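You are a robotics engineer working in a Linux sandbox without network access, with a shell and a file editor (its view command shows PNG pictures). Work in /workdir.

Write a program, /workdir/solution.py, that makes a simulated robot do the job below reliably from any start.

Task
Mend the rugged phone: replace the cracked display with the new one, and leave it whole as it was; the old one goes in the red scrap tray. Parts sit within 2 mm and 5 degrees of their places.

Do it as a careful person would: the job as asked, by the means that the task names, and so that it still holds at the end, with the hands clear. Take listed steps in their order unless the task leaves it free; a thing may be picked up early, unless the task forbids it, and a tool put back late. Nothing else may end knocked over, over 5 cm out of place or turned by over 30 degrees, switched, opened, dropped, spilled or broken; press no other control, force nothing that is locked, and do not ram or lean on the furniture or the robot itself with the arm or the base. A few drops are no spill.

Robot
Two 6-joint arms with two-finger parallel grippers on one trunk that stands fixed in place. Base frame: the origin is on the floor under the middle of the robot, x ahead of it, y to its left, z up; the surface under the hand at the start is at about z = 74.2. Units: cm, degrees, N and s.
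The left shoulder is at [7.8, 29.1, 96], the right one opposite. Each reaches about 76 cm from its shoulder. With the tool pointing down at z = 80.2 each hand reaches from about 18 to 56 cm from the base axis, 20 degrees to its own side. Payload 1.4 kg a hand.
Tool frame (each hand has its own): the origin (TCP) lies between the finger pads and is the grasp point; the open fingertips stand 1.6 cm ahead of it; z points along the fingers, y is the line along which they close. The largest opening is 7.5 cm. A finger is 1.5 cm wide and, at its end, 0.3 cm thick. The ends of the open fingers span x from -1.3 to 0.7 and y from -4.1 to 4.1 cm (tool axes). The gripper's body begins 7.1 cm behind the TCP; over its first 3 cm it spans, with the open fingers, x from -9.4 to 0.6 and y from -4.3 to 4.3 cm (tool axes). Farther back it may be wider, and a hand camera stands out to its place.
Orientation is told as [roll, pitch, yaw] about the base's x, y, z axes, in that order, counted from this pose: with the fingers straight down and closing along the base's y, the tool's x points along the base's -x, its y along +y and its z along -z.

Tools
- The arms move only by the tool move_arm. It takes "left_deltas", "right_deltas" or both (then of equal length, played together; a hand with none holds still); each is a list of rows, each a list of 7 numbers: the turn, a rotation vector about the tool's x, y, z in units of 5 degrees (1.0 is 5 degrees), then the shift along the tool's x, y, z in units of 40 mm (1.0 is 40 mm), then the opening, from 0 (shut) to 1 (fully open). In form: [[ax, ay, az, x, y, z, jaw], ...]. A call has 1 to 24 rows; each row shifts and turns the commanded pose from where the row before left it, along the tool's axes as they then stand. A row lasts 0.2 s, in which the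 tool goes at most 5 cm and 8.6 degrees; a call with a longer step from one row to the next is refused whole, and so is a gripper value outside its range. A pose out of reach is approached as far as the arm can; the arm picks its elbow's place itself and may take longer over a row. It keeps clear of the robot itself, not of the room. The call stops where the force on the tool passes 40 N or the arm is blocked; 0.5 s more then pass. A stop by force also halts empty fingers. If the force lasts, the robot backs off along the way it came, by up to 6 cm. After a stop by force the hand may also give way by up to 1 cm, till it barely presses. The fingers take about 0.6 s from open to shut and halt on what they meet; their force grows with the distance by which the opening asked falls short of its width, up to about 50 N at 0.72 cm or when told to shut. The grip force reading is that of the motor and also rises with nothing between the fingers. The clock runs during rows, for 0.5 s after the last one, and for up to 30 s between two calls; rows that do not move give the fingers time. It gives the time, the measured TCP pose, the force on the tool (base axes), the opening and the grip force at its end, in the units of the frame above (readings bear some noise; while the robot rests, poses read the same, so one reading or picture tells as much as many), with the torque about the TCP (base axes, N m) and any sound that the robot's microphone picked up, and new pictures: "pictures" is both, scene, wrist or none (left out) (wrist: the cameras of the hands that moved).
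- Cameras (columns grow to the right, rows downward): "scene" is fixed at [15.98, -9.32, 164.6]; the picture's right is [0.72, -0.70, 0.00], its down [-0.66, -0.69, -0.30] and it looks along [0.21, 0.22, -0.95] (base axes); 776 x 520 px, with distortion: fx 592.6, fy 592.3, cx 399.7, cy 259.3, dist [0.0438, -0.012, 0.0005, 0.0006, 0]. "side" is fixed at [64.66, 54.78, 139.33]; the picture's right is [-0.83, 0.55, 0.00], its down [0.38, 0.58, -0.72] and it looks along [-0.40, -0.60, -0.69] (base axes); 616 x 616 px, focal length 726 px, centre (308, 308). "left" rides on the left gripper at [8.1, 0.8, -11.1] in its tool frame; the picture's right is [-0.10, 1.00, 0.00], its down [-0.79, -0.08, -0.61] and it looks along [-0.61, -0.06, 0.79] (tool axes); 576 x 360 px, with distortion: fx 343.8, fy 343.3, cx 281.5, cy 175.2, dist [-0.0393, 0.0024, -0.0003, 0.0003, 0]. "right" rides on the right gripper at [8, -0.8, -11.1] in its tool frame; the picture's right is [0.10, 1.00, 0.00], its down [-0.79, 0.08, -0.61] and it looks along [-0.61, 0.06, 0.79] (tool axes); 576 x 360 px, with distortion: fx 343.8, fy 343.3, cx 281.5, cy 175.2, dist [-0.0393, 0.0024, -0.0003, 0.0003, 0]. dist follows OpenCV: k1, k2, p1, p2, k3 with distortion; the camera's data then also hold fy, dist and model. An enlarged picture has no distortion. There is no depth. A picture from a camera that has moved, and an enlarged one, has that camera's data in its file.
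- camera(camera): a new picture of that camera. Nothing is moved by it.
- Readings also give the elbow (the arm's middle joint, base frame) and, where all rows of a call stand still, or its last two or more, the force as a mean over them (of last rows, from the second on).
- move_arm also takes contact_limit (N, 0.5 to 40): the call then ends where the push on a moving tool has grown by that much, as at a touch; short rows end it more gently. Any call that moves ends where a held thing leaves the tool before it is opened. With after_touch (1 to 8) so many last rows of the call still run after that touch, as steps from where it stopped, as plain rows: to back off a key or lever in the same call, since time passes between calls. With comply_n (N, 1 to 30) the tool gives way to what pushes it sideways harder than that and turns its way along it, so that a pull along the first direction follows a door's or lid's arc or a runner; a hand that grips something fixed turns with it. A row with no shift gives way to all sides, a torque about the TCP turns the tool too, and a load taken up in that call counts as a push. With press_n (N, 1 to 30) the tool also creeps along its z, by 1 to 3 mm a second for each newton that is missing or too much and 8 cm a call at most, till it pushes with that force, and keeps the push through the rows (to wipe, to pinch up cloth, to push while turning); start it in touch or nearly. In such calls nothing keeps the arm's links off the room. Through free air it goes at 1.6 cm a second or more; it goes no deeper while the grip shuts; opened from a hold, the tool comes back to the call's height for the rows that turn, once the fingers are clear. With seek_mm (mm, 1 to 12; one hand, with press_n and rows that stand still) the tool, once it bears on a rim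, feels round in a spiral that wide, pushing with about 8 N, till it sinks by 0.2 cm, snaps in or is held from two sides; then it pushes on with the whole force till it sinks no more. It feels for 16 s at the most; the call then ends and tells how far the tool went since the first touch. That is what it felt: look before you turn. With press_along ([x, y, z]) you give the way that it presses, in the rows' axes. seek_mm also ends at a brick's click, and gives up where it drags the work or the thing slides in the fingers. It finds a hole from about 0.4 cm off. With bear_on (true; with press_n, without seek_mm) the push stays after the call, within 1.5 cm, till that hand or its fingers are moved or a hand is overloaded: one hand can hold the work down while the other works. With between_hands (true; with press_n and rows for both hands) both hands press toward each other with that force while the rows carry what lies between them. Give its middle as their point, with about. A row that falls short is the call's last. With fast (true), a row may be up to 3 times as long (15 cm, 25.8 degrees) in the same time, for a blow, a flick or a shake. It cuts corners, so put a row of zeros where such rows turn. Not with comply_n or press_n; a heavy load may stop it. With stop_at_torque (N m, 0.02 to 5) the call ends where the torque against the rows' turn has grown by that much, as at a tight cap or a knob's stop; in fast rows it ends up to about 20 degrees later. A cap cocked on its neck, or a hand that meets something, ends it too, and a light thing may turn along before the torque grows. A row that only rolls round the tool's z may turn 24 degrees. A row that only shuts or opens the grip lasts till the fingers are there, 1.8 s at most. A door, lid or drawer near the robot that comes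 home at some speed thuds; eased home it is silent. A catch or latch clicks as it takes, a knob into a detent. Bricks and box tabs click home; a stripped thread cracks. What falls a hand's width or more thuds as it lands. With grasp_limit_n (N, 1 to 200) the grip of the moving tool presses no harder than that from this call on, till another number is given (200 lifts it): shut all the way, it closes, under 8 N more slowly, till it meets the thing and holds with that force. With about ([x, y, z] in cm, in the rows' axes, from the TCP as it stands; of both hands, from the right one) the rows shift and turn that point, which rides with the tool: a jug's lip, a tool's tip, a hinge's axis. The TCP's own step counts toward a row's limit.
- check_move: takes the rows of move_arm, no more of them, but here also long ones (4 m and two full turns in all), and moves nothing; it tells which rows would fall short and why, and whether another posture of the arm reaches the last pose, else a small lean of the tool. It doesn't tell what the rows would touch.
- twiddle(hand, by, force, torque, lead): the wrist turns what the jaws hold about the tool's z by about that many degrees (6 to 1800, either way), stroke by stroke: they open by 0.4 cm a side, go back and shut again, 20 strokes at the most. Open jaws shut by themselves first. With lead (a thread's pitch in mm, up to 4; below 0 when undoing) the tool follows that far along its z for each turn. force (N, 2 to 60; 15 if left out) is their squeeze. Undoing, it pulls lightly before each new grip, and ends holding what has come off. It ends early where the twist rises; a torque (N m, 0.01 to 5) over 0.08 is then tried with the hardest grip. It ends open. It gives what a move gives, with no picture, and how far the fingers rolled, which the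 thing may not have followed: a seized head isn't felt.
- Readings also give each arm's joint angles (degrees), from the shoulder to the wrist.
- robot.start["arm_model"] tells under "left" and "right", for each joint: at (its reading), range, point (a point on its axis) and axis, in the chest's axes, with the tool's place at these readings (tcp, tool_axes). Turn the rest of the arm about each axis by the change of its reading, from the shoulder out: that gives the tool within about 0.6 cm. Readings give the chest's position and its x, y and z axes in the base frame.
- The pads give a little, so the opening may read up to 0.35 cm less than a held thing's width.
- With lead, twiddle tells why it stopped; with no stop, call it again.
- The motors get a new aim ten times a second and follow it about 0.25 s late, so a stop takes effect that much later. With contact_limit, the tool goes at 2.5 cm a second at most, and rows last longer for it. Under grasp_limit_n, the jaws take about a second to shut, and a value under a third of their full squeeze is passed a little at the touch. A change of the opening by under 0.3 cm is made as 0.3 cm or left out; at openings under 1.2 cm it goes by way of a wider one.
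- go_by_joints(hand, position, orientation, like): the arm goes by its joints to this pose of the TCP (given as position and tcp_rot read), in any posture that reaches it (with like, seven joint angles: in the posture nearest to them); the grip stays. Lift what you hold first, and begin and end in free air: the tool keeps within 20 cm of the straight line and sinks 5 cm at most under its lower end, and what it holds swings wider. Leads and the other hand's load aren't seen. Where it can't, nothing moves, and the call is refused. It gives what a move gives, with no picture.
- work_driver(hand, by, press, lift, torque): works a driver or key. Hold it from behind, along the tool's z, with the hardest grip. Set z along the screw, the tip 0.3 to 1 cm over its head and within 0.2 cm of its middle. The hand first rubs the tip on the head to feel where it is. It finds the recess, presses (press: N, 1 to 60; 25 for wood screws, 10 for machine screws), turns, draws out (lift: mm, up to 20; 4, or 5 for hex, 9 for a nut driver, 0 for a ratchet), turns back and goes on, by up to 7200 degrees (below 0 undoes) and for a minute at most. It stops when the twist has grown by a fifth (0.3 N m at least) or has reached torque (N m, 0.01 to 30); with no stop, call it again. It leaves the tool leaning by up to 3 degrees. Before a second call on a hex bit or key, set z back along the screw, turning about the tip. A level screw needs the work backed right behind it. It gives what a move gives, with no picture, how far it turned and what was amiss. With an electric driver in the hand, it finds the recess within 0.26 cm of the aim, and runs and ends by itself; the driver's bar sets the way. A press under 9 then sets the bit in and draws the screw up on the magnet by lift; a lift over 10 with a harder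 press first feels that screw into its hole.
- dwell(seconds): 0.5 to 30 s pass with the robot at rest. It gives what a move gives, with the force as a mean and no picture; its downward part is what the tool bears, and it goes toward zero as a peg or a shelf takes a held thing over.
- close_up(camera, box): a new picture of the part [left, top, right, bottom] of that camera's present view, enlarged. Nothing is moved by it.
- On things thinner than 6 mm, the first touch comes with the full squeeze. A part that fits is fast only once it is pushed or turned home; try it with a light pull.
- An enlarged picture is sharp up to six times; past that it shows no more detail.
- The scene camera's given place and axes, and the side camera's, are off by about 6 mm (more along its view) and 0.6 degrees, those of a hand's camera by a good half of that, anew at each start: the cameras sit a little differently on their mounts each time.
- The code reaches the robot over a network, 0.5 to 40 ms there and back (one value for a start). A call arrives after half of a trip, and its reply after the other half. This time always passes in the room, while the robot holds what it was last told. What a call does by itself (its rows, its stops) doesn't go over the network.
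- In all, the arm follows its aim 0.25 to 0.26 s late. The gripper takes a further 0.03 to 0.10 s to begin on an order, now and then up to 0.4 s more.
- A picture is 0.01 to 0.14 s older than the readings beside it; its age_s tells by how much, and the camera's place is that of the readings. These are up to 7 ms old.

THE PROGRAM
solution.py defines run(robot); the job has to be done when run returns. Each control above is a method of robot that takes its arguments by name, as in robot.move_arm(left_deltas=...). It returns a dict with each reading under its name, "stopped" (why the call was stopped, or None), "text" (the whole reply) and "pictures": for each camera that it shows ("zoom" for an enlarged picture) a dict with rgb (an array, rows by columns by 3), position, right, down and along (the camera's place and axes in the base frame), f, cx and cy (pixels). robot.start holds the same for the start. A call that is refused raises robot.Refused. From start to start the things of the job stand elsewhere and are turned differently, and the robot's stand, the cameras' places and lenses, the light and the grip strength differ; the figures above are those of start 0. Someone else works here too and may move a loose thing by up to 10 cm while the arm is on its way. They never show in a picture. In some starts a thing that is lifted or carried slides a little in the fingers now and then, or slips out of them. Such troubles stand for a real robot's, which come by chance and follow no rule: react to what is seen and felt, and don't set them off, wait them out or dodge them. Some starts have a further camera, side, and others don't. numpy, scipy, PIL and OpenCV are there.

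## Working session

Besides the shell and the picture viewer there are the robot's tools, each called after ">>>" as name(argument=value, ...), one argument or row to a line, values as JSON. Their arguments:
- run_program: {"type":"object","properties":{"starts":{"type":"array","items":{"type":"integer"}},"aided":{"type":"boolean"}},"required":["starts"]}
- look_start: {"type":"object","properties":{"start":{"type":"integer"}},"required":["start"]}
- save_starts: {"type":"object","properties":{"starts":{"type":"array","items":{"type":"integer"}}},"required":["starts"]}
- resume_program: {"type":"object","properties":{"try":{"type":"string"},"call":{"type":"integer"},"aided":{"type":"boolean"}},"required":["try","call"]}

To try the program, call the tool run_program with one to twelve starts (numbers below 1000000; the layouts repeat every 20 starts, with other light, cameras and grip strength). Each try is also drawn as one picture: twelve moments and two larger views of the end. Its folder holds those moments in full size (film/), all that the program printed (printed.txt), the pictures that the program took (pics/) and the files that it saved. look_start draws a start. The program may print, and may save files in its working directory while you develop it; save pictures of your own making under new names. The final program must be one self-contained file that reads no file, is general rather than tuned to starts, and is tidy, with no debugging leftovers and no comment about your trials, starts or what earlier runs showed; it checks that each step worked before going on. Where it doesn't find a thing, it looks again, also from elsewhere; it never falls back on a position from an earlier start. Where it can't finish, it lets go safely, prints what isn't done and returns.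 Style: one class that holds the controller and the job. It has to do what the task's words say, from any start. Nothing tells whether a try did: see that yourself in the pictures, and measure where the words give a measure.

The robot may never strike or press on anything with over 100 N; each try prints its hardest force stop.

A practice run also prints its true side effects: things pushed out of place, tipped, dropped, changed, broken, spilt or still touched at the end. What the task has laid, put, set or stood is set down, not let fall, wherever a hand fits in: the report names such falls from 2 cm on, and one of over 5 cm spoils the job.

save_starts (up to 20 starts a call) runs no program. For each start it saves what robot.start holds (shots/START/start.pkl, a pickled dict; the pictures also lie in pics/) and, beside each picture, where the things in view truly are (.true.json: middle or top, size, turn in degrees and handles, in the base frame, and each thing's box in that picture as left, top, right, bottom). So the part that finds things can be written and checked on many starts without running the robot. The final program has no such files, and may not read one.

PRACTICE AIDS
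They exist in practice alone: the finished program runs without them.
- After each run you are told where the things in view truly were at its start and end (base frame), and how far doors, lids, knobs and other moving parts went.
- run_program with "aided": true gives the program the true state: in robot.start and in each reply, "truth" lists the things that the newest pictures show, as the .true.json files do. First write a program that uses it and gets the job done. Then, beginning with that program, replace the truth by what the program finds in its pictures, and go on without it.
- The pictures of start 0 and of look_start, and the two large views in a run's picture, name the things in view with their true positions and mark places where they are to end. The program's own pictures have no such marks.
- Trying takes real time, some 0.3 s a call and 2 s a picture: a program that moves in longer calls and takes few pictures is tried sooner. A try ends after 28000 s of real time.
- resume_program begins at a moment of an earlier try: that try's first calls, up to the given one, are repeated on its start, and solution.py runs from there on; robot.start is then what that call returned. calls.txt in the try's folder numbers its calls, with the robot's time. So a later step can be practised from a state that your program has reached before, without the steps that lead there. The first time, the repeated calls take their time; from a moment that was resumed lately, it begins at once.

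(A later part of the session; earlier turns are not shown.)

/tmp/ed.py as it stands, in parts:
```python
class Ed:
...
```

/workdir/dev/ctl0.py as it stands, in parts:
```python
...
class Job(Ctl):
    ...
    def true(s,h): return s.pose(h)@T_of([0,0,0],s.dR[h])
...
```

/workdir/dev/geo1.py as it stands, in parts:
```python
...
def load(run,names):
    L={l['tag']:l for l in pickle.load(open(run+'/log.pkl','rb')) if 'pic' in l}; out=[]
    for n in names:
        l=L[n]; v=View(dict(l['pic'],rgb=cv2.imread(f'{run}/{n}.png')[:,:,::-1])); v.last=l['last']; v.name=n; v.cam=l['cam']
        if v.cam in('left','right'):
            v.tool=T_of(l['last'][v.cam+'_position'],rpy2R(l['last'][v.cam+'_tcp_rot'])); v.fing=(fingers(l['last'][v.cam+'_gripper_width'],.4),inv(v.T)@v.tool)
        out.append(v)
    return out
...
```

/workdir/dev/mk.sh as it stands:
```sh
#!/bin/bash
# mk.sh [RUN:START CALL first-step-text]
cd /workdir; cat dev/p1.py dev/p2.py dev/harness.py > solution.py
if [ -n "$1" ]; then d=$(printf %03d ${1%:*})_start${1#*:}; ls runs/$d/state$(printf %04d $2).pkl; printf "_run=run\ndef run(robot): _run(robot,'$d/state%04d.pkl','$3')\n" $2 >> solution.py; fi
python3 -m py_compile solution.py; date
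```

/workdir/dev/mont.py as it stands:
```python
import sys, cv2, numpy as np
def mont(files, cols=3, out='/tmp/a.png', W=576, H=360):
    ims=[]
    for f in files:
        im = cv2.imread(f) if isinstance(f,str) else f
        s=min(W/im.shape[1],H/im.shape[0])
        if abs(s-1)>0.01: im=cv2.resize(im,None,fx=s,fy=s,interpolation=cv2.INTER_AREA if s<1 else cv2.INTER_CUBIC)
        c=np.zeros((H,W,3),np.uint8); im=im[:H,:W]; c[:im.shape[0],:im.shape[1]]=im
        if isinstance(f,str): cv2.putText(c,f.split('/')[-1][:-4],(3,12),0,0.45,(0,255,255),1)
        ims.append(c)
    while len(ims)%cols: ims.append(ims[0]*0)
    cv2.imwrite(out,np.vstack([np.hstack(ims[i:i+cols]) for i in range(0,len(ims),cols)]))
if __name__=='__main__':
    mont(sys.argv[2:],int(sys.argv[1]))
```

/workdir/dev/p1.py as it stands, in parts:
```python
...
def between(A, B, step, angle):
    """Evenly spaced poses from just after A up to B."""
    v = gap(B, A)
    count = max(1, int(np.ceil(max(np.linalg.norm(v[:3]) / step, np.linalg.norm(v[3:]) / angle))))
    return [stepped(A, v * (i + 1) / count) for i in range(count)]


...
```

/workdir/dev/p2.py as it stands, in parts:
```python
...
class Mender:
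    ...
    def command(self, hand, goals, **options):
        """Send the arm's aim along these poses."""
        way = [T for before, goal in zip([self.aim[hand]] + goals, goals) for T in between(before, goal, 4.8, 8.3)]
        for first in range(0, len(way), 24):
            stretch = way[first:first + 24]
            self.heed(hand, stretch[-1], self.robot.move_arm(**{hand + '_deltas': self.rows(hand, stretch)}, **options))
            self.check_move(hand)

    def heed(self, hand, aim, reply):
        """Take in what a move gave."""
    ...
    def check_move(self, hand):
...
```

```bash
cd /workdir; cat dev/harness.py; cat dev/dv.py
```

```text
# ---- development harness
import pickle, os, time as _time, traceback
np.set_printoptions(precision=2,suppress=True,linewidth=170)
class Proxy:
    def __init__(s,robot,n0=0): s._r=robot; s.n=n0; s.start=robot.start; s.Refused=robot.Refused; s.log=[]; s.pic=None
    def __getattr__(s,k):
        f=getattr(s._r,k)
        def g(**kw):
            s.n+=1; cut=k=='move_arm' and inject(kw); r=f(**kw)
            if cut: r=dict(r,stopped='INJECTED DROP')
            if k=='close_up' and 'truth' in r and PROXY[1].astray: tell_truth(r['truth'])
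            if k in('camera','close_up'):
                p=r['pictures']['zoom' if k=='close_up' else kw['camera']]; cv2.imwrite(f'v{s.n:04d}.png',p['rgb'][:,:,::-1]); s.pic=(s.n,kw['camera'],{a:b for a,b in p.items() if a!='rgb'})
            elif k!='check_move':
                s.log.append(dict(n=s.n,kw=kw,rep={a:b for a,b in r.items() if a not in('pictures','truth','text')}))
                if 'heard' in r['text']: note('HEARD',r['text'].split('heard:')[1].strip()[:60])
                if r['stopped']: note('STOPPED',r['stopped'])
                if 'out of reach' in r['text']: note('REACH',r['text'].split('out of reach')[1][20:170])
            elif 'would fall short' in r['text']: note('CHECK',r['text'][:200].replace('\n',' '))
            return r
        return g
DROP=dict(on=False,seed=0,at=None,only=None)
def inject(kw):
    m=PROXY[1]
    for h in HOME:
        if h+'_deltas' in kw and DROP['at'] is not None and m.on(h) and m.on(h)[0] not in m.snapped and len(kw[h+'_deltas'])>3:
            n=m.on(h)[0]; rows=kw[h+'_deltas']; T=m.aim[h]; off=inv(m.reading(h))@m.where(n); d=lambda T:np.linalg.norm((T@off)[:2,3]-m.seat(n)[:2,3])
            d0=d(m.reading(h)); ds=[]
            for row in rows: T=T@twist(np.r_[np.array(row[3:6])*4,np.array(row[:3])*5]); ds.append(d(T))
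            hit=[i for i,x in enumerate(ds) if (x-DROP['at'])*(d0-DROP['at'])<0 and abs(ds[-1]-d0)>3 or DROP['at']<0 and d0<1 and i==2 and m.where(n)[2,3]>m.seat(n)[2,3]+(.9 if n in SNAP_FITS else -1)]
            if hit:
                i=max(hit[0]-1,0); del rows[i+3:]
                for row in rows[i:]: row[6]=min(1,(width_of(n)+.6)/7.5)
                note('DROP',n,f"at {DROP['at']:.1f}"); DROP['at']=None; return True
def tell_truth(truth):
    m=PROXY[1]; key={'cracked display':'cracked','new display':'new display','bezel':'bezel'}
    things=truth if isinstance(truth,list) else truth.get('things',[])
    for n in m.astray:
        for t in things:
            if key.get(n,n.split()[1] if 'bracket' in n else n) in t.get('name',''):
                s=f"{t.get('middle')} {t.get('turn',t.get('turned'))}"
                if DROP.get(n)!=s: DROP[n]=s; note('   TRUTH',n,s)
_track=track; TRACKS=[]; PROXY=[]; LOG=open('dev.txt','w')
def note(*a): print(f'[{PROXY[0].n}]',*a,file=LOG,flush=True)
def strip(scene): return {k:dict(on=v['on'],pose=v['pose'],w=None) for k,v in scene.items()}
def track(view,scene,names,spreads,search=0):
    before=strip(scene); r=_track(view,scene,names,spreads,search); m=PROXY[1]
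    TRACKS.append(dict(looks={k:[i for i,l in enumerate(THINGS[k]['looks']) if l is t['shape']] for k,t in m.things.items()},astray=set(m.astray),pic=PROXY[0].pic,before=before,after=strip(scene),names=names,spreads=spreads,search=search,r=r,w={h:m.opening(h) for h in m.arm}))
    note('   see',view['camera'][0],names[0][:7],f's{search:g}',f'{r:.2f}',*[f"{k[:5]}{gap(inv(before[k]['pose'])@scene[k]['pose'],np.eye(4))}" for k in spreads if k!='body' and spreads[k][0]>.01]); return r
def snapshot(m):
    pickle.dump({k:v for k,v in m.__dict__.items() if k not in('robot','reply','arm','steps')},open(f'state{m.robot.n:04d}.pkl','wb'))
def wrap(name,after=None):
    f=getattr(Mender,name)
    def g(m,*a,**k):
        n=m.robot.n
        try: r=f(m,*a,**k)
        except RuntimeError as e:
            if not hasattr(e,'told'): note('TROUBLE in',name,e); e.told=1
            raise
        if after:
            s=after(m,r,*a)
            if s: note(' ',name,s)
        return r
    setattr(Mender,name,g)
def xyh(T): return np.array([*T[:3,3],heading(T)])
wrap('grasp',lambda m,r,h,n,G:f"{n} w={m.opening(h)} lean {np.degrees(np.arcsin(G[0,2])):.0f} held {gap(G@m.things[n]['pose'],np.eye(4))}")
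wrap('grip',lambda m,r,h,o,*a:f'w={m.opening(h)}' if m.part and 0<o<width_of(m.part)-.9 and not m.holds(h,m.part) else '')
wrap('lay',lambda m,r,h,n,T:f'{n} {xyh(T)} -> {xyh(m.where(n))}')
wrap('seek',lambda m,r,h,n,*a:f'{n} {xyh(m.where(n))} tilt {Rotation.from_matrix(m.where(n)[:3,:3]).as_euler("xyz",degrees=True)[:2]}')
wrap('drag',lambda m,r,h,n:n)
wrap('lose',lambda m,r,n:f'{n} {xyh(m.where(n))}')
wrap('calibrate',lambda m,r,h:f'{h} {m.in_camera[h][:3,3]}')
wrap('hold_down',lambda m,r,w:f"tip {apply(inv(m.where('body'))@m.tool('right'),[0,0,1.6])} want {apply(inv(m.where('body'))@w[2],[0,0,1.6])} F {m.reply['right_ft_force']}")
wrap('lower',lambda m,r,h,z:' '.join(f'{n} {m.off_seat(n)}' for n in m.on(h)))
wrap('sits',lambda m,r,n:f'{n} {r} {m.off_seat(n)}')
wrap('align',lambda m,r,n,s:f"{n} {s} -> {m.off_seat(n)[:2]-m.slant('left')[:2]*(m.off_seat(n)[2]-PARTS[n]['entry'])}")
wrap('press',lambda m,r,n,f:f"{n} {n in m.snapped} {m.off_seat(n)}")
wrap('measure_hold',lambda m,r,n:f"{n} {gap(m.things[n]['pose'],np.eye(4))[:3]}")
wrap('plan_pull',lambda m,r,n:f"{n} at {r[0][0,3]:.1f} lean {np.degrees(np.arcsin(r[0][0,2])):.0f} hold {apply(inv(m.where('body'))@r[1][2],[0,0,1.6])[0]:.1f} strength {m.strength(m.posture('right',r[1][2])):.1f} q {m.posture('right',r[1][2]).round()} apart {clearance(extents(r[1][2],hand_pieces('right',0)),extents(m.where(n)@r[0],hand_pieces('left',6.5))):.1f}")
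for _n in('command','glide','see_phone','expect','find_room','pull_off','check_seat','fit','park','take','mount','remove'): wrap(_n)
_persist=Mender.persist
def persist(m,step,*a):
    snapshot(m); note('=====',step.__name__ if step.__name__!='g' else '',*a,f't={m.reply["time_s"]:.0f}'); n=m.robot.n
    if STOP and STOP(step,a,m): raise SystemExit
    if DROP['on'] and a and a[0] in PARTS and (not DROP['only'] or any(k in a[0] for k in DROP['only'])):
        rng=np.random.default_rng([DROP['seed'],int(abs(m.where('tray')[0,3])*1000),list(PARTS).index(a[0]),len(m.on('body')),a[0] in m.on('body')]); DROP['at']=rng.uniform(-1,21 if 'crack' in a[0] else 10)
    else: DROP['at']=None
    r=_persist(m,step,*a); print(n,*a,'ok' if r else 'FAILED',m.attempt or '',end='; '); return r
Mender.persist=persist; STOP=None
def begin(robot,state=None,n0=0):
    if state: n0=int(state[-8:-4])
    p=Proxy(robot,n0); m=Mender(p); PROXY[:]=[p,m]
    if state:
        m.__dict__.update(pickle.load(open('/workdir/runs/'+state,'rb')))
        for k,t in m.things.items(): t['shape']=THINGS[k]['looks'][:2][-1 if t['on']=='body' else 0]
    return m
def finish(m): pickle.dump(dict(calls=m.robot.log,tracks=TRACKS),open('log.pkl','wb'))
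def run(robot,state=None,first=None):
    m=begin(robot,state)
    if first:
        steps=m.steps(); i=[k for k,s in enumerate(steps) if first in s[0]][0]; m.steps=lambda:steps[i:]
    try: m.mend()
    except SystemExit: pass
    finally: finish(m); print('calls',m.robot.n,'t',m.reply['time_s'])
import sys,glob; sys.path.insert(0,'/workdir/dev')
exec(open('/workdir/dev/p1.py').read()); exec(open('/workdir/dev/p2.py').read())
import pickle
from mont import mont
np.set_printoptions(precision=2,suppress=True,linewidth=170)
def drawfit(view,scene,names,z=1):
    S=visible_edges(view,scene,names); M,q=find_edges(view,S,3)
    im=cv2.resize((255*(view['rgb'][:,:,::-1]/255)**.7).astype(np.uint8),None,fx=z,fy=z,interpolation=cv2.INTER_CUBIC)
    for i,u in enumerate(S['uv']):
        good=q[i]>.4 and abs((M[i]-u)@S['normal'][i])<1.3
        cv2.circle(im,tuple(np.round(((u+.5)*z-.5)*16).astype(int)),16,(0,255,0) if good else (255,0,255) if q[i]>.4 else (0,0,255),-1,cv2.LINE_AA,4)
    return im
def rundir(n): return glob.glob(f"/workdir/runs/{int(n):03d}_*")[0] if str(n).isdigit() else f"/workdir/runs/{int(n.split(':')[0]):03d}_start{n.split(':')[1]}"
def tracks(n): return pickle.load(open(rundir(n)+'/log.pkl','rb'))['tracks']
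def loadview(n,t):
    k,cam,p=t['pic']; return make_view(dict(p,rgb=cv2.imread(f'{rundir(n)}/v{k:04d}.png')[:,:,::-1].copy()))
def dress(t,key='after'):
    sc={k:dict(on=v['on'],pose=v['pose'].copy()) for k,v in t[key].items()}
    for k,v in sc.items():
        if k in THINGS: v['shape']=THINGS[k]['looks'][t['looks'][k][0]] if t.get('looks',{}).get(k) else THINGS[k]['looks'][:2][-1 if v['on']=='body' else 0]
        elif k in('left','right'): v['shape']=hand_shape(k,t['w'][k],.15 if v['on']=='camera' else .6)
    for k,v in sc.items():
        if k in PARTS and (v['on']==t['pic'][1] or k in t.get('astray',())) and k not in t['names']: v['shape']=[dict(s,material=FINGER) for s in v['shape']]
    return sc
def show(n,calls,z=1,cols=3):
    T=tracks(n); ims=[]
    for c in calls:
        ts=[t for t in T if t['pic'][0]==c]
        if not ts: ims.append(f'{rundir(n)}/v{c:04d}.png'); continue
        names=list(dict.fromkeys(sum([list(t['names']) for t in ts],[])))
        last=ts[-1] if not ts[-1].get('astray') else max([t for t in ts if t['names']==ts[-1]['names']],key=lambda t:t['r'])
        im=drawfit(loadview(n,last),dress(last),names,z); cv2.putText(im,str(c),(3,12),0,.45,(0,255,255),1); ims.append(im)
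    mont(ims,cols,W=576*z,H=360*z)
if __name__=='__main__':
    show(sys.argv[1],[int(c) for c in sys.argv[4:]],int(sys.argv[2]),int(sys.argv[3]))
def oldview(run,name):
    l=[l for l in pickle.load(open(run+'/log.pkl','rb')) if l['tag']==name][0]
    v=make_view(dict(l['pic'],rgb=cv2.imread(f'{run}/{name}.png')[:,:,::-1].copy())); h=l['cam']
    P=pose(l['last'][h+'_position'],turn(*l['last'][h+'_tcp_rot'])@DOWN)
    return v,P,l['cal'],l['last'][h+'_gripper_width']

def redo(n,calls,z=2,cols=2,k=0):
    T=tracks(n); ims=[]
    for c in calls:
        t=[t for t in T if t['pic'][0]==c][k]; v=loadview(n,t); sc=dress(t,'before'); r=track(v,sc,t['names'],t['spreads'],t['search'])
        print(c,round(r,2),*[(a,gap(inv(PARTS[a]['seat'])@sc[a]['pose'],np.eye(4))) for a in t['spreads'] if a in PARTS and sc[a]['on']=='body'])
        im=drawfit(v,sc,t['names'],z); cv2.putText(im,str(c),(3,12),0,.45,(0,255,255),1); ims.append(im)
    mont(ims,cols,W=576*z,H=360*z)
def mender(run,call):
    class R:
        start=pickle.load(open('/workdir/shots/0/start.pkl','rb'))
        def check_move(s,**k): return dict(text='ok')
    m=Mender(R()); m.__dict__.update(pickle.load(open(rundir(run)+f'/state{call:04d}.pkl','rb')))
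    for k,t in m.things.items(): t['shape']=THINGS[k]['looks'][:2][-1 if t['on']=='body' else 0]
    return m
def freemap(m):
    pts=np.dstack([GRID,np.full(GRID.shape[:2],BENCH)]); g=m.ground(pts,0)>BENCH
    im=np.zeros(m.free.shape+(3,),np.uint8); im[m.free]=(90,160,90); im[g,2]=255
    im=cv2.resize(im[::-1,::-1],None,fx=1.5,fy=1.5,interpolation=0)
    for x in range(20,68,10): cv2.putText(im,str(x),(0,int((68-x)*7.5)),0,.4,(255,255,255),1)
    for y in range(-40,56,10): cv2.putText(im,str(y),(int((56-y)*7.5),415),0,.4,(255,255,255),1)
    return im
```

```bash
cd /workdir/dev; cat ed.py; cat > e33.py <<'EOF'
from ed import Ed
e=Ed('p2.py')
e("""**options))
            self.check_move(hand)""","""**options))
            self.verify(hand)""")
e("    def check_move(self, hand):","    def verify(self, hand):")
e("""change, change))
        self.check_move(hand)""","""change, change))
        self.verify(hand)""")
e("""        except self.robot.Refused:
            self.command(hand, [T] * 2)
""","""        except self.robot.Refused:
            rows = self.rows(hand, between(self.aim[hand], T, 4.8, 8.3) + [T])
            self.heed(hand, T, self.robot.move_arm(**{hand + '_deltas': rows}))
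""")
h=Ed('harness.py')
h("""s=f"{t.get('middle')} {t.get('turn',t.get('turned'))}\"""","""s=f"{t.get('centre')} yaw {t.get('yaw')} tilt {t.get('tilt')}\"""")
EOF
PYTHONPATH=. python3 e33.py; cd ..; dev/mk.sh; cp dev/p1.py dev/p1_052.py; cp dev/p2.py dev/p2_052.py; python3 -c "
import json; d=json.load(open('shots/0/pics/000_scene.true.json')); print(type(d)); 
for t in (d if isinstance(d,list) else d['things']): print(t)" | head -20
```

```text
class Ed:
    def __init__(s,p): s.p='/workdir/dev/'+p; s.s=open(s.p).read()
    def __call__(s,a,b):
        assert s.s.count(a)==1,(a,s.s.count(a)); s.s=s.s.replace(a,b); open(s.p,'w').write(s.s)
    def fn(s,name,new,indent='    '):
        import re
        m=re.search(rf'^{indent}def {name}\(.*?(?=^{indent}def |^{indent}# ---|^def |^# ---|^class |^[A-Z]|\Z)',s.s,re.S|re.M); assert m,name
        tail=m.group(0)[len(m.group(0).rstrip('\n')):]
        s.s=s.s[:m.start()]+(new.strip('\n')+tail if new else '')+s.s[m.end():]; open(s.p,'w').write(s.s)
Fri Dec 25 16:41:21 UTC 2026
<class 'dict'>
{'name': 'rugged phone body', 'centre': [38.0, 9.5, 76.3], 'size': [5.7, 14.4, 1.5], 'yaw': -90.0, 'tilt': 0, 'foot_top_z': [75.6, 77.1]}
{'name': 'new display', 'centre': [38.9, 24.8, 75.5], 'size': [5.0, 11.3, 0.5], 'yaw': -80.0, 'tilt': 0, 'foot_top_z': [75.3, 75.8], 'box': [323, 177, 375, 213]}
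{'name': 'phone bezel', 'centre': [38.0, 9.5, 77.0], 'size': [6.0, 14.4, 0.7], 'yaw': -90.0, 'tilt': 0, 'foot_top_z': [76.6, 77.3], 'box': [376, 208, 455, 283]}
{'name': 'orange bumper', 'centre': [44.6, 9.5, 77.1], 'size': [6.6, 1.7, 1.4], 'yaw': -90.0, 'tilt': 0, 'foot_top_z': [76.4, 77.9], 'box': [427, 199, 464, 236]}
{'name': 'grey bumper', 'centre': [31.4, 9.5, 77.1], 'size': [6.6, 1.7, 1.4], 'yaw': -90.0, 'tilt': 0, 'foot_top_z': [76.4, 77.9], 'box': [366, 254, 404, 293]}
{'name': 'cracked display', 'centre': [38.0, 9.5, 76.8], 'size': [5.0, 11.3, 0.5], 'yaw': -90.0, 'tilt': 0, 'foot_top_z': [76.6, 77.1], 'box': [383, 215, 447, 276]}
{'name': 'scrap', 'top': [38.0, -13.0, 74.6], 'size': [10.4, 15.4], 'yaw': -90.0}
{'name': 'red scrap tray', 'centre': [38.0, -13.0, 75.4], 'size': [11.0, 16.0, 2.4], 'yaw': -90.0, 'tilt': 0, 'foot_top_z': [74.2, 76.6], 'box': [458, 314, 583, 387]}
{'name': 'screen rest', 'centre': [38.9, 24.8, 74.7], 'size': [4.0, 6.8, 1.1], 'yaw': -83.0, 'tilt': 0, 'foot_top_z': [74.2, 75.3]}
{'name': 'purple cloth', 'centre': [36.8, -38.2, 75.5], 'corners': [[31.2, -48.6, 74.1], [36.8, -49.6, 74.1], [47.6, -37.1, 74.1], [33.5, -29.2, 75.2]], 'top_z': 79.0, 'own_corners': [[40.0, -31.5, 74.2], [33.7, -36.9, 74.1], [31.2, -48.6, 74.1], [47.6, -37.1, 74.1]], 'lies_open': 0.25, 'box': [581, 426, 713, 530]}
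{'name': 'leaflet', 'centre': [64.9, 5.1, 87.5], 'size': [42.0, 19.3, 26.5], 'yaw': -99.0, 'tilt': 0, 'foot_top_z': [74.2, 100.7], 'box': [438, -11, 755, 295]}
```

>>> run_program(
  starts=[80,81,83,84],
)

```text
start 80: the program ran to its end; ended at 568 s after 464 calls; force stops 0; side effects: none; picture: runs/052_start80/film.png
truly, at the start (base frame, cm): rugged phone body middle [38.0, 9.5, 76.3], turned -90.0 degrees; new display middle [38.8, 24.8, 75.5], turned -80.0 degrees; phone bezel middle [38.0, 9.5, 77.0], turned -90.0 degrees; orange bumper middle [44.6, 9.5, 77.1], turned -90.0 degrees; grey bumper middle [31.3, 9.5, 77.1], turned -90.0 degrees; cracked display middle [38.0, 9.5, 76.8], turned -90.0 degrees; scrap top [38.0, -13.0, 74.6], turned -90.0 degrees; screen rest middle [38.8, 24.8, 74.7], turned -83.0 degrees; red scrap tray middle [38.0, -13.0, 75.4], turned -90.0 degrees; leaflet middle [64.9, 5.1, 87.5], turned -99.0 degrees; purple cloth middle [36.8, -38.2, 75.5], its own corners [[40.0, -31.5, 74.2], [33.8, -36.9, 74.1], [31.2, -48.6, 74.1], [47.6, -37.1, 74.1]], 25% lying open
truly, at the end (base frame, cm): rugged phone body middle [38.0, 9.5, 76.3], turned -90.0 degrees; new display middle [37.9, 9.4, 76.8], turned -90.0 degrees; display bracket middle [44.0, 9.5, 76.9], turned -90.0 degrees; display bracket middle [31.9, 9.5, 76.9], turned -90.0 degrees; phone bezel middle [23.4, 34.8, 74.5], turned -90.0 degrees; orange bumper middle [27.9, 24.5, 74.9], turned -90.0 degrees; grey bumper middle [45.3, -0.8, 74.9], turned -90.0 degrees; cracked display middle [37.9, -13.3, 74.8], turned -90.0 degrees; scrap top [38.0, -13.0, 74.6], turned -90.0 degrees; purple cloth middle [36.8, -38.2, 75.5], its own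 corners [[40.0, -31.5, 74.2], [33.8, -36.9, 74.1], [31.2, -48.6, 74.1], [47.6, -37.1, 74.1]], 25% lying open; screen rest middle [38.8, 24.8, 74.7], turned -83.0 degrees; red scrap tray middle [38.0, -13.0, 75.4], turned -90.0 degrees
0 ok ; 6 ok ; 10 right ok ; 16 left ok ; 23 ok ; 27 grey bumper ok ; 84 orange bumper ok ; 137 bezel ok ; 191 near bracket ok ; 215 far bracket ok ; 238 cracked display ok ; 273 new display ok ; 306 far bracket ok ; 359 near bracket ok ; Trouble: the bezel is out of reach.
Trouble: the bezel is out of reach.
Trouble: the bezel is out of reach.
Trouble: the bezel is out of reach.
Trouble: the bezel is out of reach.
Trouble: the bezel is out of reach.
Trouble: the bezel is out of reach.
Trouble: the bezel is out of reach.
Trouble: the bezel is out of reach.
387 bezel FAILED 8; 459 ok ; Not done: fit the bezel, fit the orange bumper, fit the grey bumper.
calls 464 t 568.4

start 81: the program ran to its end; ended at 657 s after 567 calls; force stops 0; side effects: none; picture: runs/052_start81/film.png
truly, at the start (base frame, cm): rugged phone body middle [43.0, -0.5, 76.3], turned -90.0 degrees; new display middle [34.1, 13.3, 75.5], turned -62.0 degrees; phone bezel middle [43.0, -0.5, 77.0], turned -90.0 degrees; orange bumper middle [49.6, -0.5, 77.1], turned -90.0 degrees; grey bumper middle [36.4, -0.5, 77.1], turned -90.0 degrees; cracked display middle [43.0, -0.5, 76.8], turned -90.0 degrees; scrap top [43.0, -23.0, 74.6], turned -90.0 degrees; screen rest middle [34.1, 13.3, 74.7], turned -65.0 degrees; red scrap tray middle [43.0, -23.0, 75.4], turned -90.0 degrees; purple cloth middle [41.8, -48.2, 75.5], its own corners [[45.0, -41.5, 74.2], [38.7, -46.9, 74.1], [36.2, -58.6, 74.1], [52.6, -47.1, 74.1]], 25% lying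 open; leaflet middle [71.5, 6.6, 87.5], turned -84.0 degrees
truly, at the end (base frame, cm): rugged phone body middle [43.0, -0.5, 76.3], turned -90.0 degrees; new display middle [43.0, -0.5, 76.8], turned -90.0 degrees; display bracket middle [49.0, -0.4, 76.9], turned -90.0 degrees; phone bezel middle [43.0, -0.5, 77.0], turned -90.0 degrees; orange bumper middle [49.7, -0.5, 77.1], turned -89.0 degrees; grey bumper middle [48.8, 13.1, 74.9], turned -90.0 degrees; cracked display middle [43.1, -23.1, 74.8], turned -90.0 degrees; scrap top [43.0, -23.1, 74.6], turned -90.0 degrees; purple cloth middle [41.8, -48.2, 75.5], its own corners [[45.0, -41.5, 74.2], [38.7, -46.9, 74.1], [36.2, -58.6, 74.1], [52.6, -47.1, 74.1]], 25% lying open; red scrap tray middle [43.0, -23.1, 75.4], turned -90.0 degrees; screen rest middle [34.2, 13.3, 74.7], turned -65.0 degrees
0 ok ; 6 ok ; 10 right ok ; Trouble: the left fingers do not show clearly.
16 left ok 1; 31 ok ; 35 grey bumper ok ; 88 orange bumper ok ; 143 bezel ok ; 199 near bracket ok ; 229 far bracket ok ; 256 cracked display ok ; 292 new display ok ; 345 far bracket ok ; 383 near bracket ok ; 421 bezel ok ; 488 orange bumper ok ; Trouble: the grey bumper was not where it had been.
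Trouble: the grey bumper was not where it had been.
Trouble: the grey bumper was not where it had been.
Trouble: the grey bumper was not where it had been.
Trouble: the grey bumper was not where it had been.
Trouble: the grey bumper was not where it had been.
Trouble: the grey bumper was not where it had been.
Trouble: the grey bumper was not where it had been.
Trouble: the grey bumper was not where it had been.
536 grey bumper FAILED 8; 563 ok ; Not done: fit the grey bumper.
calls 567 t 657.1

start 83: the program ran to its end; ended at 899 s after 756 calls; force stops 0; side effects: none; picture: runs/052_start83/film.png
truly, at the start (base frame, cm): rugged phone body middle [38.0, 9.5, 76.3], turned -90.0 degrees; new display middle [29.5, 27.3, 75.5], turned -50.0 degrees; phone bezel middle [38.0, 9.5, 77.0], turned -90.0 degrees; orange bumper middle [44.6, 9.5, 77.1], turned -90.0 degrees; grey bumper middle [31.4, 9.5, 77.1], turned -90.0 degrees; cracked display middle [38.0, 9.5, 76.8], turned -90.0 degrees; scrap top [38.0, -13.0, 74.6], turned -90.0 degrees; red scrap tray middle [38.0, -13.0, 75.4], turned -90.0 degrees; screen rest middle [29.5, 27.3, 74.7], turned -53.0 degrees; leaflet middle [60.0, 18.1, 87.5], turned -88.0 degrees; purple cloth middle [36.8, -38.2, 75.5], its own corners [[40.0, -31.5, 74.2], [33.7, -36.9, 74.1], [31.2, -48.6, 74.1], [47.6, -37.1, 74.1]], 25% lying open
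truly, at the end (base frame, cm): rugged phone body middle [38.0, 9.5, 76.3], turned -90.0 degrees; new display middle [37.8, 9.5, 76.9], turned -90.0 degrees; display bracket middle [43.9, 9.5, 76.9], turned -90.0 degrees; display bracket middle [31.9, 9.5, 77.0], turned -90.0 degrees; phone bezel middle [27.2, -0.6, 74.5], turned -91.0 degrees; orange bumper middle [41.0, 35.1, 74.9], turned -90.0 degrees; grey bumper middle [44.4, 25.7, 74.9], turned -90.0 degrees; cracked display middle [37.4, -13.5, 74.8], turned -90.0 degrees; scrap top [38.0, -13.0, 74.6], turned -90.0 degrees; purple cloth middle [36.8, -38.2, 75.5], its own corners [[40.0, -31.5, 74.2], [33.7, -36.9, 74.1], [31.2, -48.6, 74.1], [47.6, -37.1, 74.1]], 25% lying open; screen rest middle [29.5, 27.3, 74.7], turned -53.0 degrees; red scrap tray middle [38.0, -13.0, 75.4], turned -90.0 degrees; leaflet middle [60.4, 18.1, 87.5], turned -89.0 degrees
0 ok ; 6 ok ; 10 right ok ; Trouble: the left fingers do not show clearly.
16 left ok 1; 29 ok ; 37 grey bumper ok ; 92 orange bumper ok ; 150 bezel ok ; 203 near bracket ok ; 232 far bracket ok ; 255 cracked display ok ; 293 new display ok ; Trouble: the far bracket was not where it had been.
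Trouble: the far bracket does not go into its seat.
334 far bracket ok 2; 554 near bracket ok ; Trouble: the bezel was not where it had been.
Trouble: the bezel was not where it had been.
Trouble: the bezel was not where it had been.
Trouble: a pose was out of reach of the left arm.
Trouble: the bezel was not where it had been.
Trouble: the bezel was not where it had been.
Trouble: the bezel was not where it had been.
Trouble: the bezel was not where it had been.
Trouble: the bezel was not where it had been.
595 bezel FAILED 8; 751 ok ; Not done: fit the bezel, fit the orange bumper, fit the grey bumper.
calls 756 t 898.7

start 84: the program ran to its end; ended at 763 s after 596 calls; force stops 0; side effects: none; picture: runs/052_start84/film.png
truly, at the start (base frame, cm): rugged phone body middle [38.0, 9.5, 76.3], turned -90.0 degrees; new display middle [48.0, 22.3, 75.5], turned -112.0 degrees; phone bezel middle [38.0, 9.5, 77.0], turned -90.0 degrees; orange bumper middle [44.6, 9.5, 77.1], turned -90.0 degrees; grey bumper middle [31.3, 9.5, 77.1], turned -90.0 degrees; cracked display middle [38.0, 9.5, 76.8], turned -90.0 degrees; scrap top [38.0, -13.0, 74.6], turned -90.0 degrees; red scrap tray middle [38.0, -13.0, 75.4], turned -90.0 degrees; screen rest middle [48.0, 22.3, 74.7], turned -115.0 degrees; leaflet middle [67.4, 7.6, 87.5], turned -87.0 degrees; purple cloth middle [36.8, -38.2, 75.5], its own corners [[40.0, -31.5, 74.2], [33.8, -36.9, 74.1], [31.2, -48.6, 74.1], [47.6, -37.1, 74.1]], 25% lying open
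truly, at the end (base frame, cm): rugged phone body middle [38.0, 9.5, 76.3], turned -90.0 degrees; new display middle [37.8, 9.5, 76.9], turned -90.0 degrees; display bracket middle [44.0, 9.6, 76.9], turned -90.0 degrees; display bracket middle [31.4, 9.5, 77.0], turned -90.0 degrees; phone bezel middle [27.9, 26.7, 74.5], turned -90.0 degrees; orange bumper middle [43.8, 33.7, 74.9], turned -90.0 degrees; grey bumper middle [39.3, 33.3, 74.9], turned -90.0 degrees; cracked display middle [37.9, -13.2, 74.8], turned -90.0 degrees; scrap top [38.0, -13.0, 74.6], turned -90.0 degrees; purple cloth middle [36.8, -38.2, 75.5], its own corners [[40.0, -31.5, 74.2], [33.8, -36.9, 74.1], [31.2, -48.6, 74.1], [47.6, -37.1, 74.1]], 25% lying open; red scrap tray middle [38.0, -13.0, 75.4], turned -90.0 degrees; screen rest middle [48.0, 22.3, 74.7], turned -115.0 degrees
0 ok ; 6 ok ; 10 right ok ; 16 left ok ; 23 ok ; 27 grey bumper ok ; 76 orange bumper ok ; 127 bezel ok ; 179 near bracket ok ; 204 far bracket ok ; 228 cracked display ok ; 266 new display ok ; 293 far bracket ok ; Trouble: the near bracket was not where it had been.
Trouble: a pose was out of reach of the left arm.
Trouble: a pose was out of reach of the left arm.
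Trouble: a pose was out of reach of the left arm.
Trouble: the near bracket is out of reach.
Trouble: the near bracket was not where it had been.
Trouble: a pose was out of reach of the left arm.
Trouble: the near bracket is out of reach.
Trouble: a pose was out of reach of the left arm.
382 near bracket FAILED 8; 591 ok ; Not done: fit the near bracket, fit the bezel, fit the orange bumper, fit the grey bumper.
calls 596 t 762.6
```

```bash
cd /workdir; grep -v " see " runs/052_start80/dev.txt | cut -c1-190 | head -110
```

```text
[0] ===== find_phone t=0
[6]   seek fixture [37.89  9.01 74.2   0.38] tilt [0. 0.]
[6] ===== find_others t=7
[8]   seek tray [ 37.99 -13.67  74.2    0.34] tilt [0. 0.]
[10]   seek new display [38.66 24.43 75.3  10.75] tilt [0. 0.]
[10] ===== get_ready right t=7
[14]   calibrate right [ 0.15 -0.4  14.33]
[16] ===== get_ready left t=20
[20]   calibrate left [ 0.07 -0.67 13.84]
[23] ===== keep_room t=28
[26] CHECK right hand would fall short: row 2, 3 (row 2: joint 4 at its end (1 is at the shoulder); short by 1.5 cm and 3.0 degrees; no clear posture reaches the last pose from here)
[27] CHECK right hand would fall short: row 2, 3, 4 (row 2: joint 6 at its end (1 is at the shoulder); short by 7.9 cm and 24.0 degrees; no clear posture reaches the last pose from here)
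[27]   plan_pull bezel at 6.0 lean 0 hold -0.7 strength 13.0 q [ 66.  46. 114. -27. 122. -58.] apart 3.5
[27] =====  grey bumper t=28
[31] CHECK left hand would fall short: row 1, 2, 3, 4 (row 1: the arm would meet the robot's body; short by 2.8 cm and 3.0 degrees; no clear posture reaches the last pose from here; it does 
[33] CHECK left hand would fall short: row 1, 2, 3, 4 (row 1: the arm would meet the robot's body; short by 2.8 cm and 3.0 degrees; no clear posture reaches the last pose from here; it does 
[33]   plan_pull grey bumper at -0.3 lean 19 hold 0.1 strength 13.0 q [32. 57. 95. -5. 40. 58.] apart 1.7
[59]   grasp grey bumper w=6.55 lean 19 held [ 0.02  0.    0.03 -0.14 -0.17 -0.  ]
[66]   hold_down tip [-0.02  0.72  2.77] want [0.12 0.45 2.95] F [0.6, -0.2, 9.7]
[67] HEARD pop
[84]   lay grey bumper [45.   -1.4  74.2   0.38] -> [45.04 -1.46 74.48  0.36]
[84] =====  orange bumper t=136
[89]   plan_pull orange bumper at 0.0 lean 2 hold 3.4 strength 8.7 q [ 43.  48. 125. -51.  62. -97.] apart 2.4
[111]   grasp orange bumper w=6.55 lean 2 held [-0.05  0.    0.07  0.09 -0.12  0.  ]
[118]   hold_down tip [3.46 0.9  2.9 ] want [3.43 0.38 2.95] F [0.5, 0.0, 6.1]
[119] HEARD pop
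[137]   lay orange bumper [28.2  23.8  74.2   0.38] -> [27.63 23.94 74.05  0.27]
[137] =====  bezel t=221
[143] CHECK right hand would fall short: row 2, 3, 4 (row 2: the arm would meet the robot's body; short by 3.1 cm and 10.0 degrees; no clear posture reaches the last pose from here; it does 
[143]   plan_pull bezel at 6.0 lean 0 hold -0.4 strength 13.0 q [ 67.  48. 114. -31. 125. -57.] apart 3.9
[163]   grasp bezel w=5.95 lean 0 held [-0.08 -0.    0.06 -0.02  0.18 -0.  ]
[167] HEARD pop
[168] CHECK right hand would fall short: row 8 (row 8: the arm would meet the robot's body; short by 0.4 cm and 1.0 degrees; no clear posture reaches the last pose from here; it does with th
[169]   hold_down tip [-0.17  0.39  2.97] want [-0.44  0.32  2.95] F [-3.6, -4.9, 5.3]
[191]   lay bezel [24.   34.   74.2   0.38] -> [23.1  33.87 74.14  0.64]
[191] =====  near bracket t=302
[203]   grasp near bracket w=4.29 lean 0 held [ 0.01  0.    0.03  0.08 -0.39  0.  ]
[215]   lay near bracket [25.2  15.4  74.2   0.38] -> [24.48 15.64 74.08  0.48]
[215] =====  far bracket t=326
[226]   grasp far bracket w=4.29 lean 0 held [ 0.09 -0.   -0.09  0.04 -0.36 -0.  ]
[238]   lay far bracket [40.8  35.2  74.2   0.38] -> [40.71 35.21 74.14  1.09]
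[238] ===== scrap cracked display t=352
[257]   grasp cracked display w=4.88 lean 15 held [ 0.    0.   -0.11 -0.19 -0.13 -0.  ]
[270]   lay cracked display [ 38.94 -14.33  74.35   0.58] -> [ 38.73 -14.55  74.44   0.19]
[273] =====  new display t=394
[286]   grasp new display w=4.9 lean 0 held [-0.09  0.   -0.03  0.03 -0.07 -0.  ]
[288]   measure_hold new display [-2.85  0.    1.89]
[295]   align new display [0. 0.] -> [-0.06 -0.01]
[296]   lower new display [-0.1   0.01 -0.07  0.05  0.22 -0.04]
[297]   sits new display False [-0.11  0.01 -0.02  0.08  0.23 -0.07]
[300]   align new display [0. 0.] -> [ 0.04 -0.05]
[301]   lower new display [-0.02 -0.02 -0.06 -0.02 -0.   -0.01]
[302]   sits new display True [ 0.   -0.01 -0.04  0.05 -0.13 -0.01]
[306]   sits new display True [-0.01 -0.02 -0.02  0.04 -0.11 -0.09]
[306] =====  far bracket t=423
[324]   grasp far bracket w=4.31 lean 0 held [ 0.08  0.   -0.07  0.03  0.02  0.  ]
[326]   measure_hold far bracket [-0.09 -0.    1.74]
[343]   align far bracket [0. 0.] -> [0.   0.02]
[344]   lower far bracket [-0.03  0.04  0.08 -0.07  0.21 -0.01]
[345]   sits far bracket False [ 0.05  0.02  0.13 -0.14  0.24  0.02]
[353]   align far bracket [0. 0.] -> [ 0.07 -0.05]
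[354]   lower far bracket [ 0.03 -0.03  0.1  -0.03  0.03  0.  ]
[355]   sits far bracket True [ 0.06 -0.04  0.11 -0.09  0.02  0.01]
[359]   sits far bracket True [ 0.04  0.01 -0.    0.07 -0.04 -0.48]
[359] =====  near bracket t=466
[373]   grasp near bracket w=4.29 lean 0 held [ 0.02  0.   -0.03  0.11  0.11  0.  ]
[375]   measure_hold near bracket [-0.08  0.    1.69]
[381]   align near bracket [0. 0.] -> [-0.04 -0.08]
[382]   lower near bracket [-0.09 -0.03 -0.14  0.25 -0.01 -0.23]
[383]   sits near bracket True [ 0.05 -0.05 -0.11  0.09  0.09 -0.22]
[387]   sits near bracket True [-0.08 -0.   -0.01  0.03  0.05 -0.04]
[387] =====  bezel t=491
[387] TROUBLE in take the bezel is out of reach
[393]   sits far bracket True [ 0.03  0.   -0.    0.07 -0.1  -0.51]
[396]   sits near bracket True [-0.08  0.   -0.01  0.03  0.1  -0.02]
[396] TROUBLE in take the bezel is out of reach
[402]   sits far bracket True [ 0.04  0.   -0.01  0.11 -0.18 -0.65]
[405]   sits near bracket True [-0.08 -0.   -0.01  0.03  0.14 -0.01]
[405] TROUBLE in take the bezel is out of reach
[411]   sits far bracket True [ 0.03  0.   -0.01  0.13 -0.23 -0.75]
[414]   sits near bracket True [-0.09  0.   -0.    0.03  0.19 -0.07]
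[414] TROUBLE in take the bezel is out of reach
[420]   sits far bracket True [ 0.03  0.01 -0.    0.11 -0.3  -0.72]
[423]   sits near bracket True [-0.08 -0.   -0.    0.05  0.23 -0.  ]
[423] TROUBLE in take the bezel is out of reach
[429]   sits far bracket True [ 0.03  0.01 -0.    0.11 -0.37 -0.73]
[432]   sits near bracket True [-0.08 -0.   -0.01  0.07  0.29 -0.01]
[432] TROUBLE in take the bezel is out of reach
[438]   sits far bracket True [ 0.03  0.   -0.01  0.11 -0.43 -0.66]
[441]   sits near bracket True [-0.08 -0.   -0.01  0.1   0.34 -0.09]
[441] TROUBLE in take the bezel is out of reach
[447]   sits far bracket True [ 0.04 -0.   -0.02  0.13 -0.47 -0.64]
[450]   sits near bracket True [-0.08  0.   -0.02  0.12  0.39 -0.14]
[450] TROUBLE in take the bezel is out of reach
[456]   sits far bracket True [ 0.04 -0.   -0.01  0.13 -0.53 -0.64]
[459]   sits near bracket True [-0.08 -0.   -0.01  0.13  0.45 -0.08]
[459] TROUBLE in take the bezel is out of reach
[459] ===== withdraw t=561
```

```bash
cd /workdir; grep -v " see " runs/052_start81/dev.txt | cut -c1-190 | head -130; grep -A30 "===== .*grey" runs/052_start81/dev.txt | tail -32 | cut -c1-170
```

```text
[0] ===== find_phone t=0
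[6]   seek fixture [42.73 -0.23 74.2  -0.27] tilt [0. 0.]
[6] ===== find_others t=7
[8]   seek tray [ 42.53 -22.5   74.2   -0.33] tilt [0. 0.]
[10]   seek new display [33.99 13.49 75.3  27.34] tilt [0. 0.]
[10] ===== get_ready right t=7
[14]   calibrate right [-0.27 -0.43 14.11]
[16] ===== get_ready left t=19
[20] TROUBLE in calibrate the left fingers do not show clearly
[27]   calibrate left [ 0.02 -0.25 14.06]
[31] ===== keep_room t=37
[35] CHECK right hand would fall short: row 4 (row 4: the arm would meet the other arm; short by 2.1 cm and 0.0 degrees; another posture of the arm reaches the last pose)
[35]   plan_pull bezel at -6.5 lean 31 hold -0.2 strength 13.0 q [25. 61. 68. 46. 55. 27.] apart 1.4
[35] =====  grey bumper t=37
[39] CHECK right hand would fall short: row 2, 3, 4 (row 2: joint 4 at its end (1 is at the shoulder); short by 18.2 cm and 69.0 degrees; no clear posture reaches the last pose from here; it
[39]   plan_pull grey bumper at -0.5 lean 31 hold -0.5 strength 13.0 q [18. 58. 97. -4. 27. 37.] apart 3.8
[63]   grasp grey bumper w=6.53 lean 31 held [-0.    0.    0.01 -0.38  0.51  0.  ]
[70]   hold_down tip [-0.49  0.6   2.74] want [-0.51  0.46  2.95] F [0.5, -1.7, 10.4]
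[71] HEARD pop, pop
[72] HEARD snap
[88]   lay grey bumper [49.2  14.2  74.2  -0.27] -> [49.   14.3  74.42 -1.8 ]
[88] =====  orange bumper t=129
[92]   plan_pull orange bumper at -0.2 lean 16 hold 1.3 strength 11.0 q [ 27.  45. 132. -49.  74. 100.] apart 2.7
[119]   grasp orange bumper w=6.55 lean 16 held [-0.05  0.    0.05 -0.09  0.09 -0.  ]
[125]   hold_down tip [1.59 0.65 2.88] want [1.29 0.3  2.95] F [0.1, 1.4, 7.7]
[126] HEARD pop
[143]   lay orange bumper [44.4  14.2  74.2  -0.27] -> [44.3  14.3  73.97 -1.04]
[143] =====  bezel t=208
[149] CHECK right hand would fall short: row 3, 4 (row 3: the arm would meet the other arm; short by 0.9 cm and 0.0 degrees; another posture of the arm reaches the last pose)
[149]   plan_pull bezel at -6.5 lean 30 hold -0.1 strength 13.0 q [25. 62. 65. 49. 55. 27.] apart 1.6
[171]   grasp bezel w=5.92 lean 30 held [-0.01 -0.    0.   -0.42  0.42 -0.  ]
[177]   hold_down tip [-0.36  0.31  3.02] want [-0.12  0.44  2.95] F [-1.3, -1.3, 11.2]
[181] HEARD pop
[199]   lay bezel [42.6  25.   74.2  -0.27] -> [43.32 25.44 74.48  0.53]
[199] =====  near bracket t=297
[217]   grasp near bracket w=4.3 lean 0 held [-0.04 -0.   -0.11  0.43 -0.29 -0.  ]
[229]   lay near bracket [32.4  23.8  74.2  -0.27] -> [32.19 23.92 73.92 -0.79]
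[229] =====  far bracket t=329
[244]   grasp far bracket w=4.3 lean 20 held [-0.12  0.   -0.05  0.03  0.42  0.  ]
[256]   lay far bracket [ 32.4  -11.6   74.2   -0.27] -> [ 32.27 -11.71  74.39   0.78]
[256] ===== scrap cracked display t=370
[276]   grasp cracked display w=4.91 lean 0 held [-0.06 -0.    0.04  0.5   0.07 -0.  ]
[289]   lay cracked display [ 43.38 -22.75  74.34  -0.22] -> [ 42.99 -22.98  74.39   0.02]
[292] =====  new display t=414
[305]   grasp new display w=4.89 lean 0 held [-0.11  0.   -0.01  0.55 -1.01 -0.  ]
[307]   measure_hold new display [-2.85  0.03  1.93]
[321]   align new display [0. 0.] -> [ 0.07 -0.04]
[322]   lower new display [ 0.01  0.01 -0.04 -0.01  0.37  0.15]
[323]   sits new display False [-0.09  0.06  0.07  0.21  0.39  0.03]
[339]   align new display [0. 0.] -> [ 0.06 -0.04]
[340]   lower new display [ 0.   -0.   -0.16  0.18  0.03 -0.04]
[341]   sits new display True [ 0.04 -0.05  0.07  0.09 -0.1  -0.1 ]
[345]   sits new display True [-0.01 -0.03 -0.02  0.05 -0.01 -0.04]
[345] =====  far bracket t=457
[369]   grasp far bracket w=4.3 lean 20 held [ 0.12 -0.   -0.07  0.75 -0.9  -0.  ]
[371]   measure_hold far bracket [0.21 0.   1.88]
[377]   align far bracket [0. 0.] -> [ 0.08 -0.01]
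[378]   lower far bracket [ 0.02 -0.    0.02  0.11  0.11  0.17]
[379]   sits far bracket True [ 0.03  0.03  0.04  0.13 -0.02  0.24]
[383]   sits far bracket True [-0.02  0.02 -0.02  0.02 -0.11  0.01]
[383] =====  near bracket t=492
[408]   grasp near bracket w=4.3 lean 0 held [ 0.37 -0.   -0.08 -0.2  -0.69  0.  ]
[410]   measure_hold near bracket [-0.35  0.01  1.74]
[415]   align near bracket [0. 0.] -> [ 0.02 -0.03]
[416]   lower near bracket [-0.01  0.   -0.1  -0.18 -0.06  0.08]
[417]   sits near bracket True [ 0.03 -0.03 -0.08 -0.18 -0.22 -0.07]
[421]   sits near bracket True [-0.06 -0.02 -0.01 -0.02 -0.    0.39]
[421] =====  bezel t=527
[434]   grasp bezel w=5.92 lean 0 held [ 0.03  0.    0.01 -0.08  0.31  0.  ]
[436]   measure_hold bezel [-3.83  0.01  1.71]
[460]   align bezel [-0.04  0.  ] -> [-0.1  -0.03]
[461]   lower bezel [-0.2   0.03  0.12  0.01  0.1   0.32]
[462]   sits bezel False [-0.14 -0.    0.39 -0.19 -0.49  0.29]
[466]   align bezel [-0.04  0.  ] -> [-0.03  0.03]
[467]   lower bezel [-0.17  0.13 -0.06  0.69  0.08  0.12]
[468]   sits bezel True [-0.05  0.02  0.15  0.45 -0.56  0.19]
[472]   sits bezel True [-0.03  0.02  0.11 -0.04  0.23  0.14]
[473]   grip w=5.04
[485] HEARD snap
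[486]   press bezel True [-0.03  0.02  0.11 -0.04  0.23  0.14]
[488]   sits bezel True [-0. -0.  0. -0.  0.  0.]
[488] =====  orange bumper t=586
[507]   grasp orange bumper w=6.32 lean 20 held [-0.05  0.    0.01  0.12 -0.46  0.  ]
[509]   measure_hold orange bumper [0.55 0.   1.95]
[523]   align orange bumper [0.15 0.  ] -> [ 0.22 -0.  ]
[524]   lower orange bumper [ 0.12  0.03  0.81  0.43 -0.03 -0.09]
[531] HEARD snap
[532]   press orange bumper True [-0.25 -0.12  0.01 -0.3  -0.   -0.17]
[536]   sits orange bumper True [ 0. -0.  0.  0.  0. -0.]
[536] =====  grey bumper t=633
[537] TROUBLE in expect the grey bumper was not where it had been
[541] TROUBLE in expect the grey bumper was not where it had been
[545] TROUBLE in expect the grey bumper was not where it had been
[548] TROUBLE in expect the grey bumper was not where it had been
[551] TROUBLE in expect the grey bumper was not where it had been
[554] TROUBLE in expect the grey bumper was not where it had been
[557] TROUBLE in expect the grey bumper was not where it had been
[560] TROUBLE in expect the grey bumper was not where it had been
[563] TROUBLE in expect the grey bumper was not where it had been
[563] ===== withdraw t=650
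--
[536] =====  grey bumper t=633
[537]    see l fixture s0.8 0.83 slack[-0.03 -0.03  0.04 -0.   -0.03  0.02]
[537]    see l grey bu s0 0.00
[537]    see l grey bu s1.2 0.00 grey [0. 0. 0. 0. 0. 0.]
[537] TROUBLE in expect the grey bumper was not where it had been
[541]    see l fixture s0.8 0.97 slack[-0.04  0.13 -0.04  0.45 -0.05 -0.32]
[541]    see l grey bu s0 0.00
[541]    see l grey bu s1.2 0.00 grey [0. 0. 0. 0. 0. 0.]
[541] TROUBLE in expect the grey bumper was not where it had been
[545]    see l fixture s0.8 0.97 slack[ 0.04  0.11  0.1   0.05  0.11 -0.22]
[545]    see l grey bu s0 0.00
[545]    see l grey bu s1.2 0.00 grey [0. 0. 0. 0. 0. 0.]
[545] TROUBLE in expect the grey bumper was not where it had been
[548]    see l fixture s0.8 0.96 slack[ 0.03  0.05  0.02  0.1  -0.08 -0.07]
[548]    see l grey bu s0 0.00
[548]    see l grey bu s1.2 0.00 grey [0. 0. 0. 0. 0. 0.]
[548] TROUBLE in expect the grey bumper was not where it had been
[551]    see l fixture s0.8 0.96 slack[-0.04 -0.02 -0.    0.08 -0.1  -0.02]
[551]    see l grey bu s0 0.00
[551]    see l grey bu s1.2 0.00 grey [0. 0. 0. 0. 0. 0.]
[551] TROUBLE in expect the grey bumper was not where it had been
[554]    see l fixture s0.8 0.96 slack[ 0.    0.02 -0.    0.08 -0.05 -0.03]
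[554]    see l grey bu s0 0.00
[554]    see l grey bu s1.2 0.00 grey [0. 0. 0. 0. 0. 0.]
[554] TROUBLE in expect the grey bumper was not where it had been
[557]    see l fixture s0.8 0.96 slack[ 0.    0.   -0.    0.01 -0.01  0.02]
[557]    see l grey bu s0 0.00
[557]    see l grey bu s1.2 0.00 grey [0. 0. 0. 0. 0. 0.]
[557] TROUBLE in expect the grey bumper was not where it had been
[560]    see l fixture s0.8 0.96 slack[ 0.02  0.02 -0.01  0.04 -0.04 -0.02]
[560]    see l grey bu s0 0.00
```

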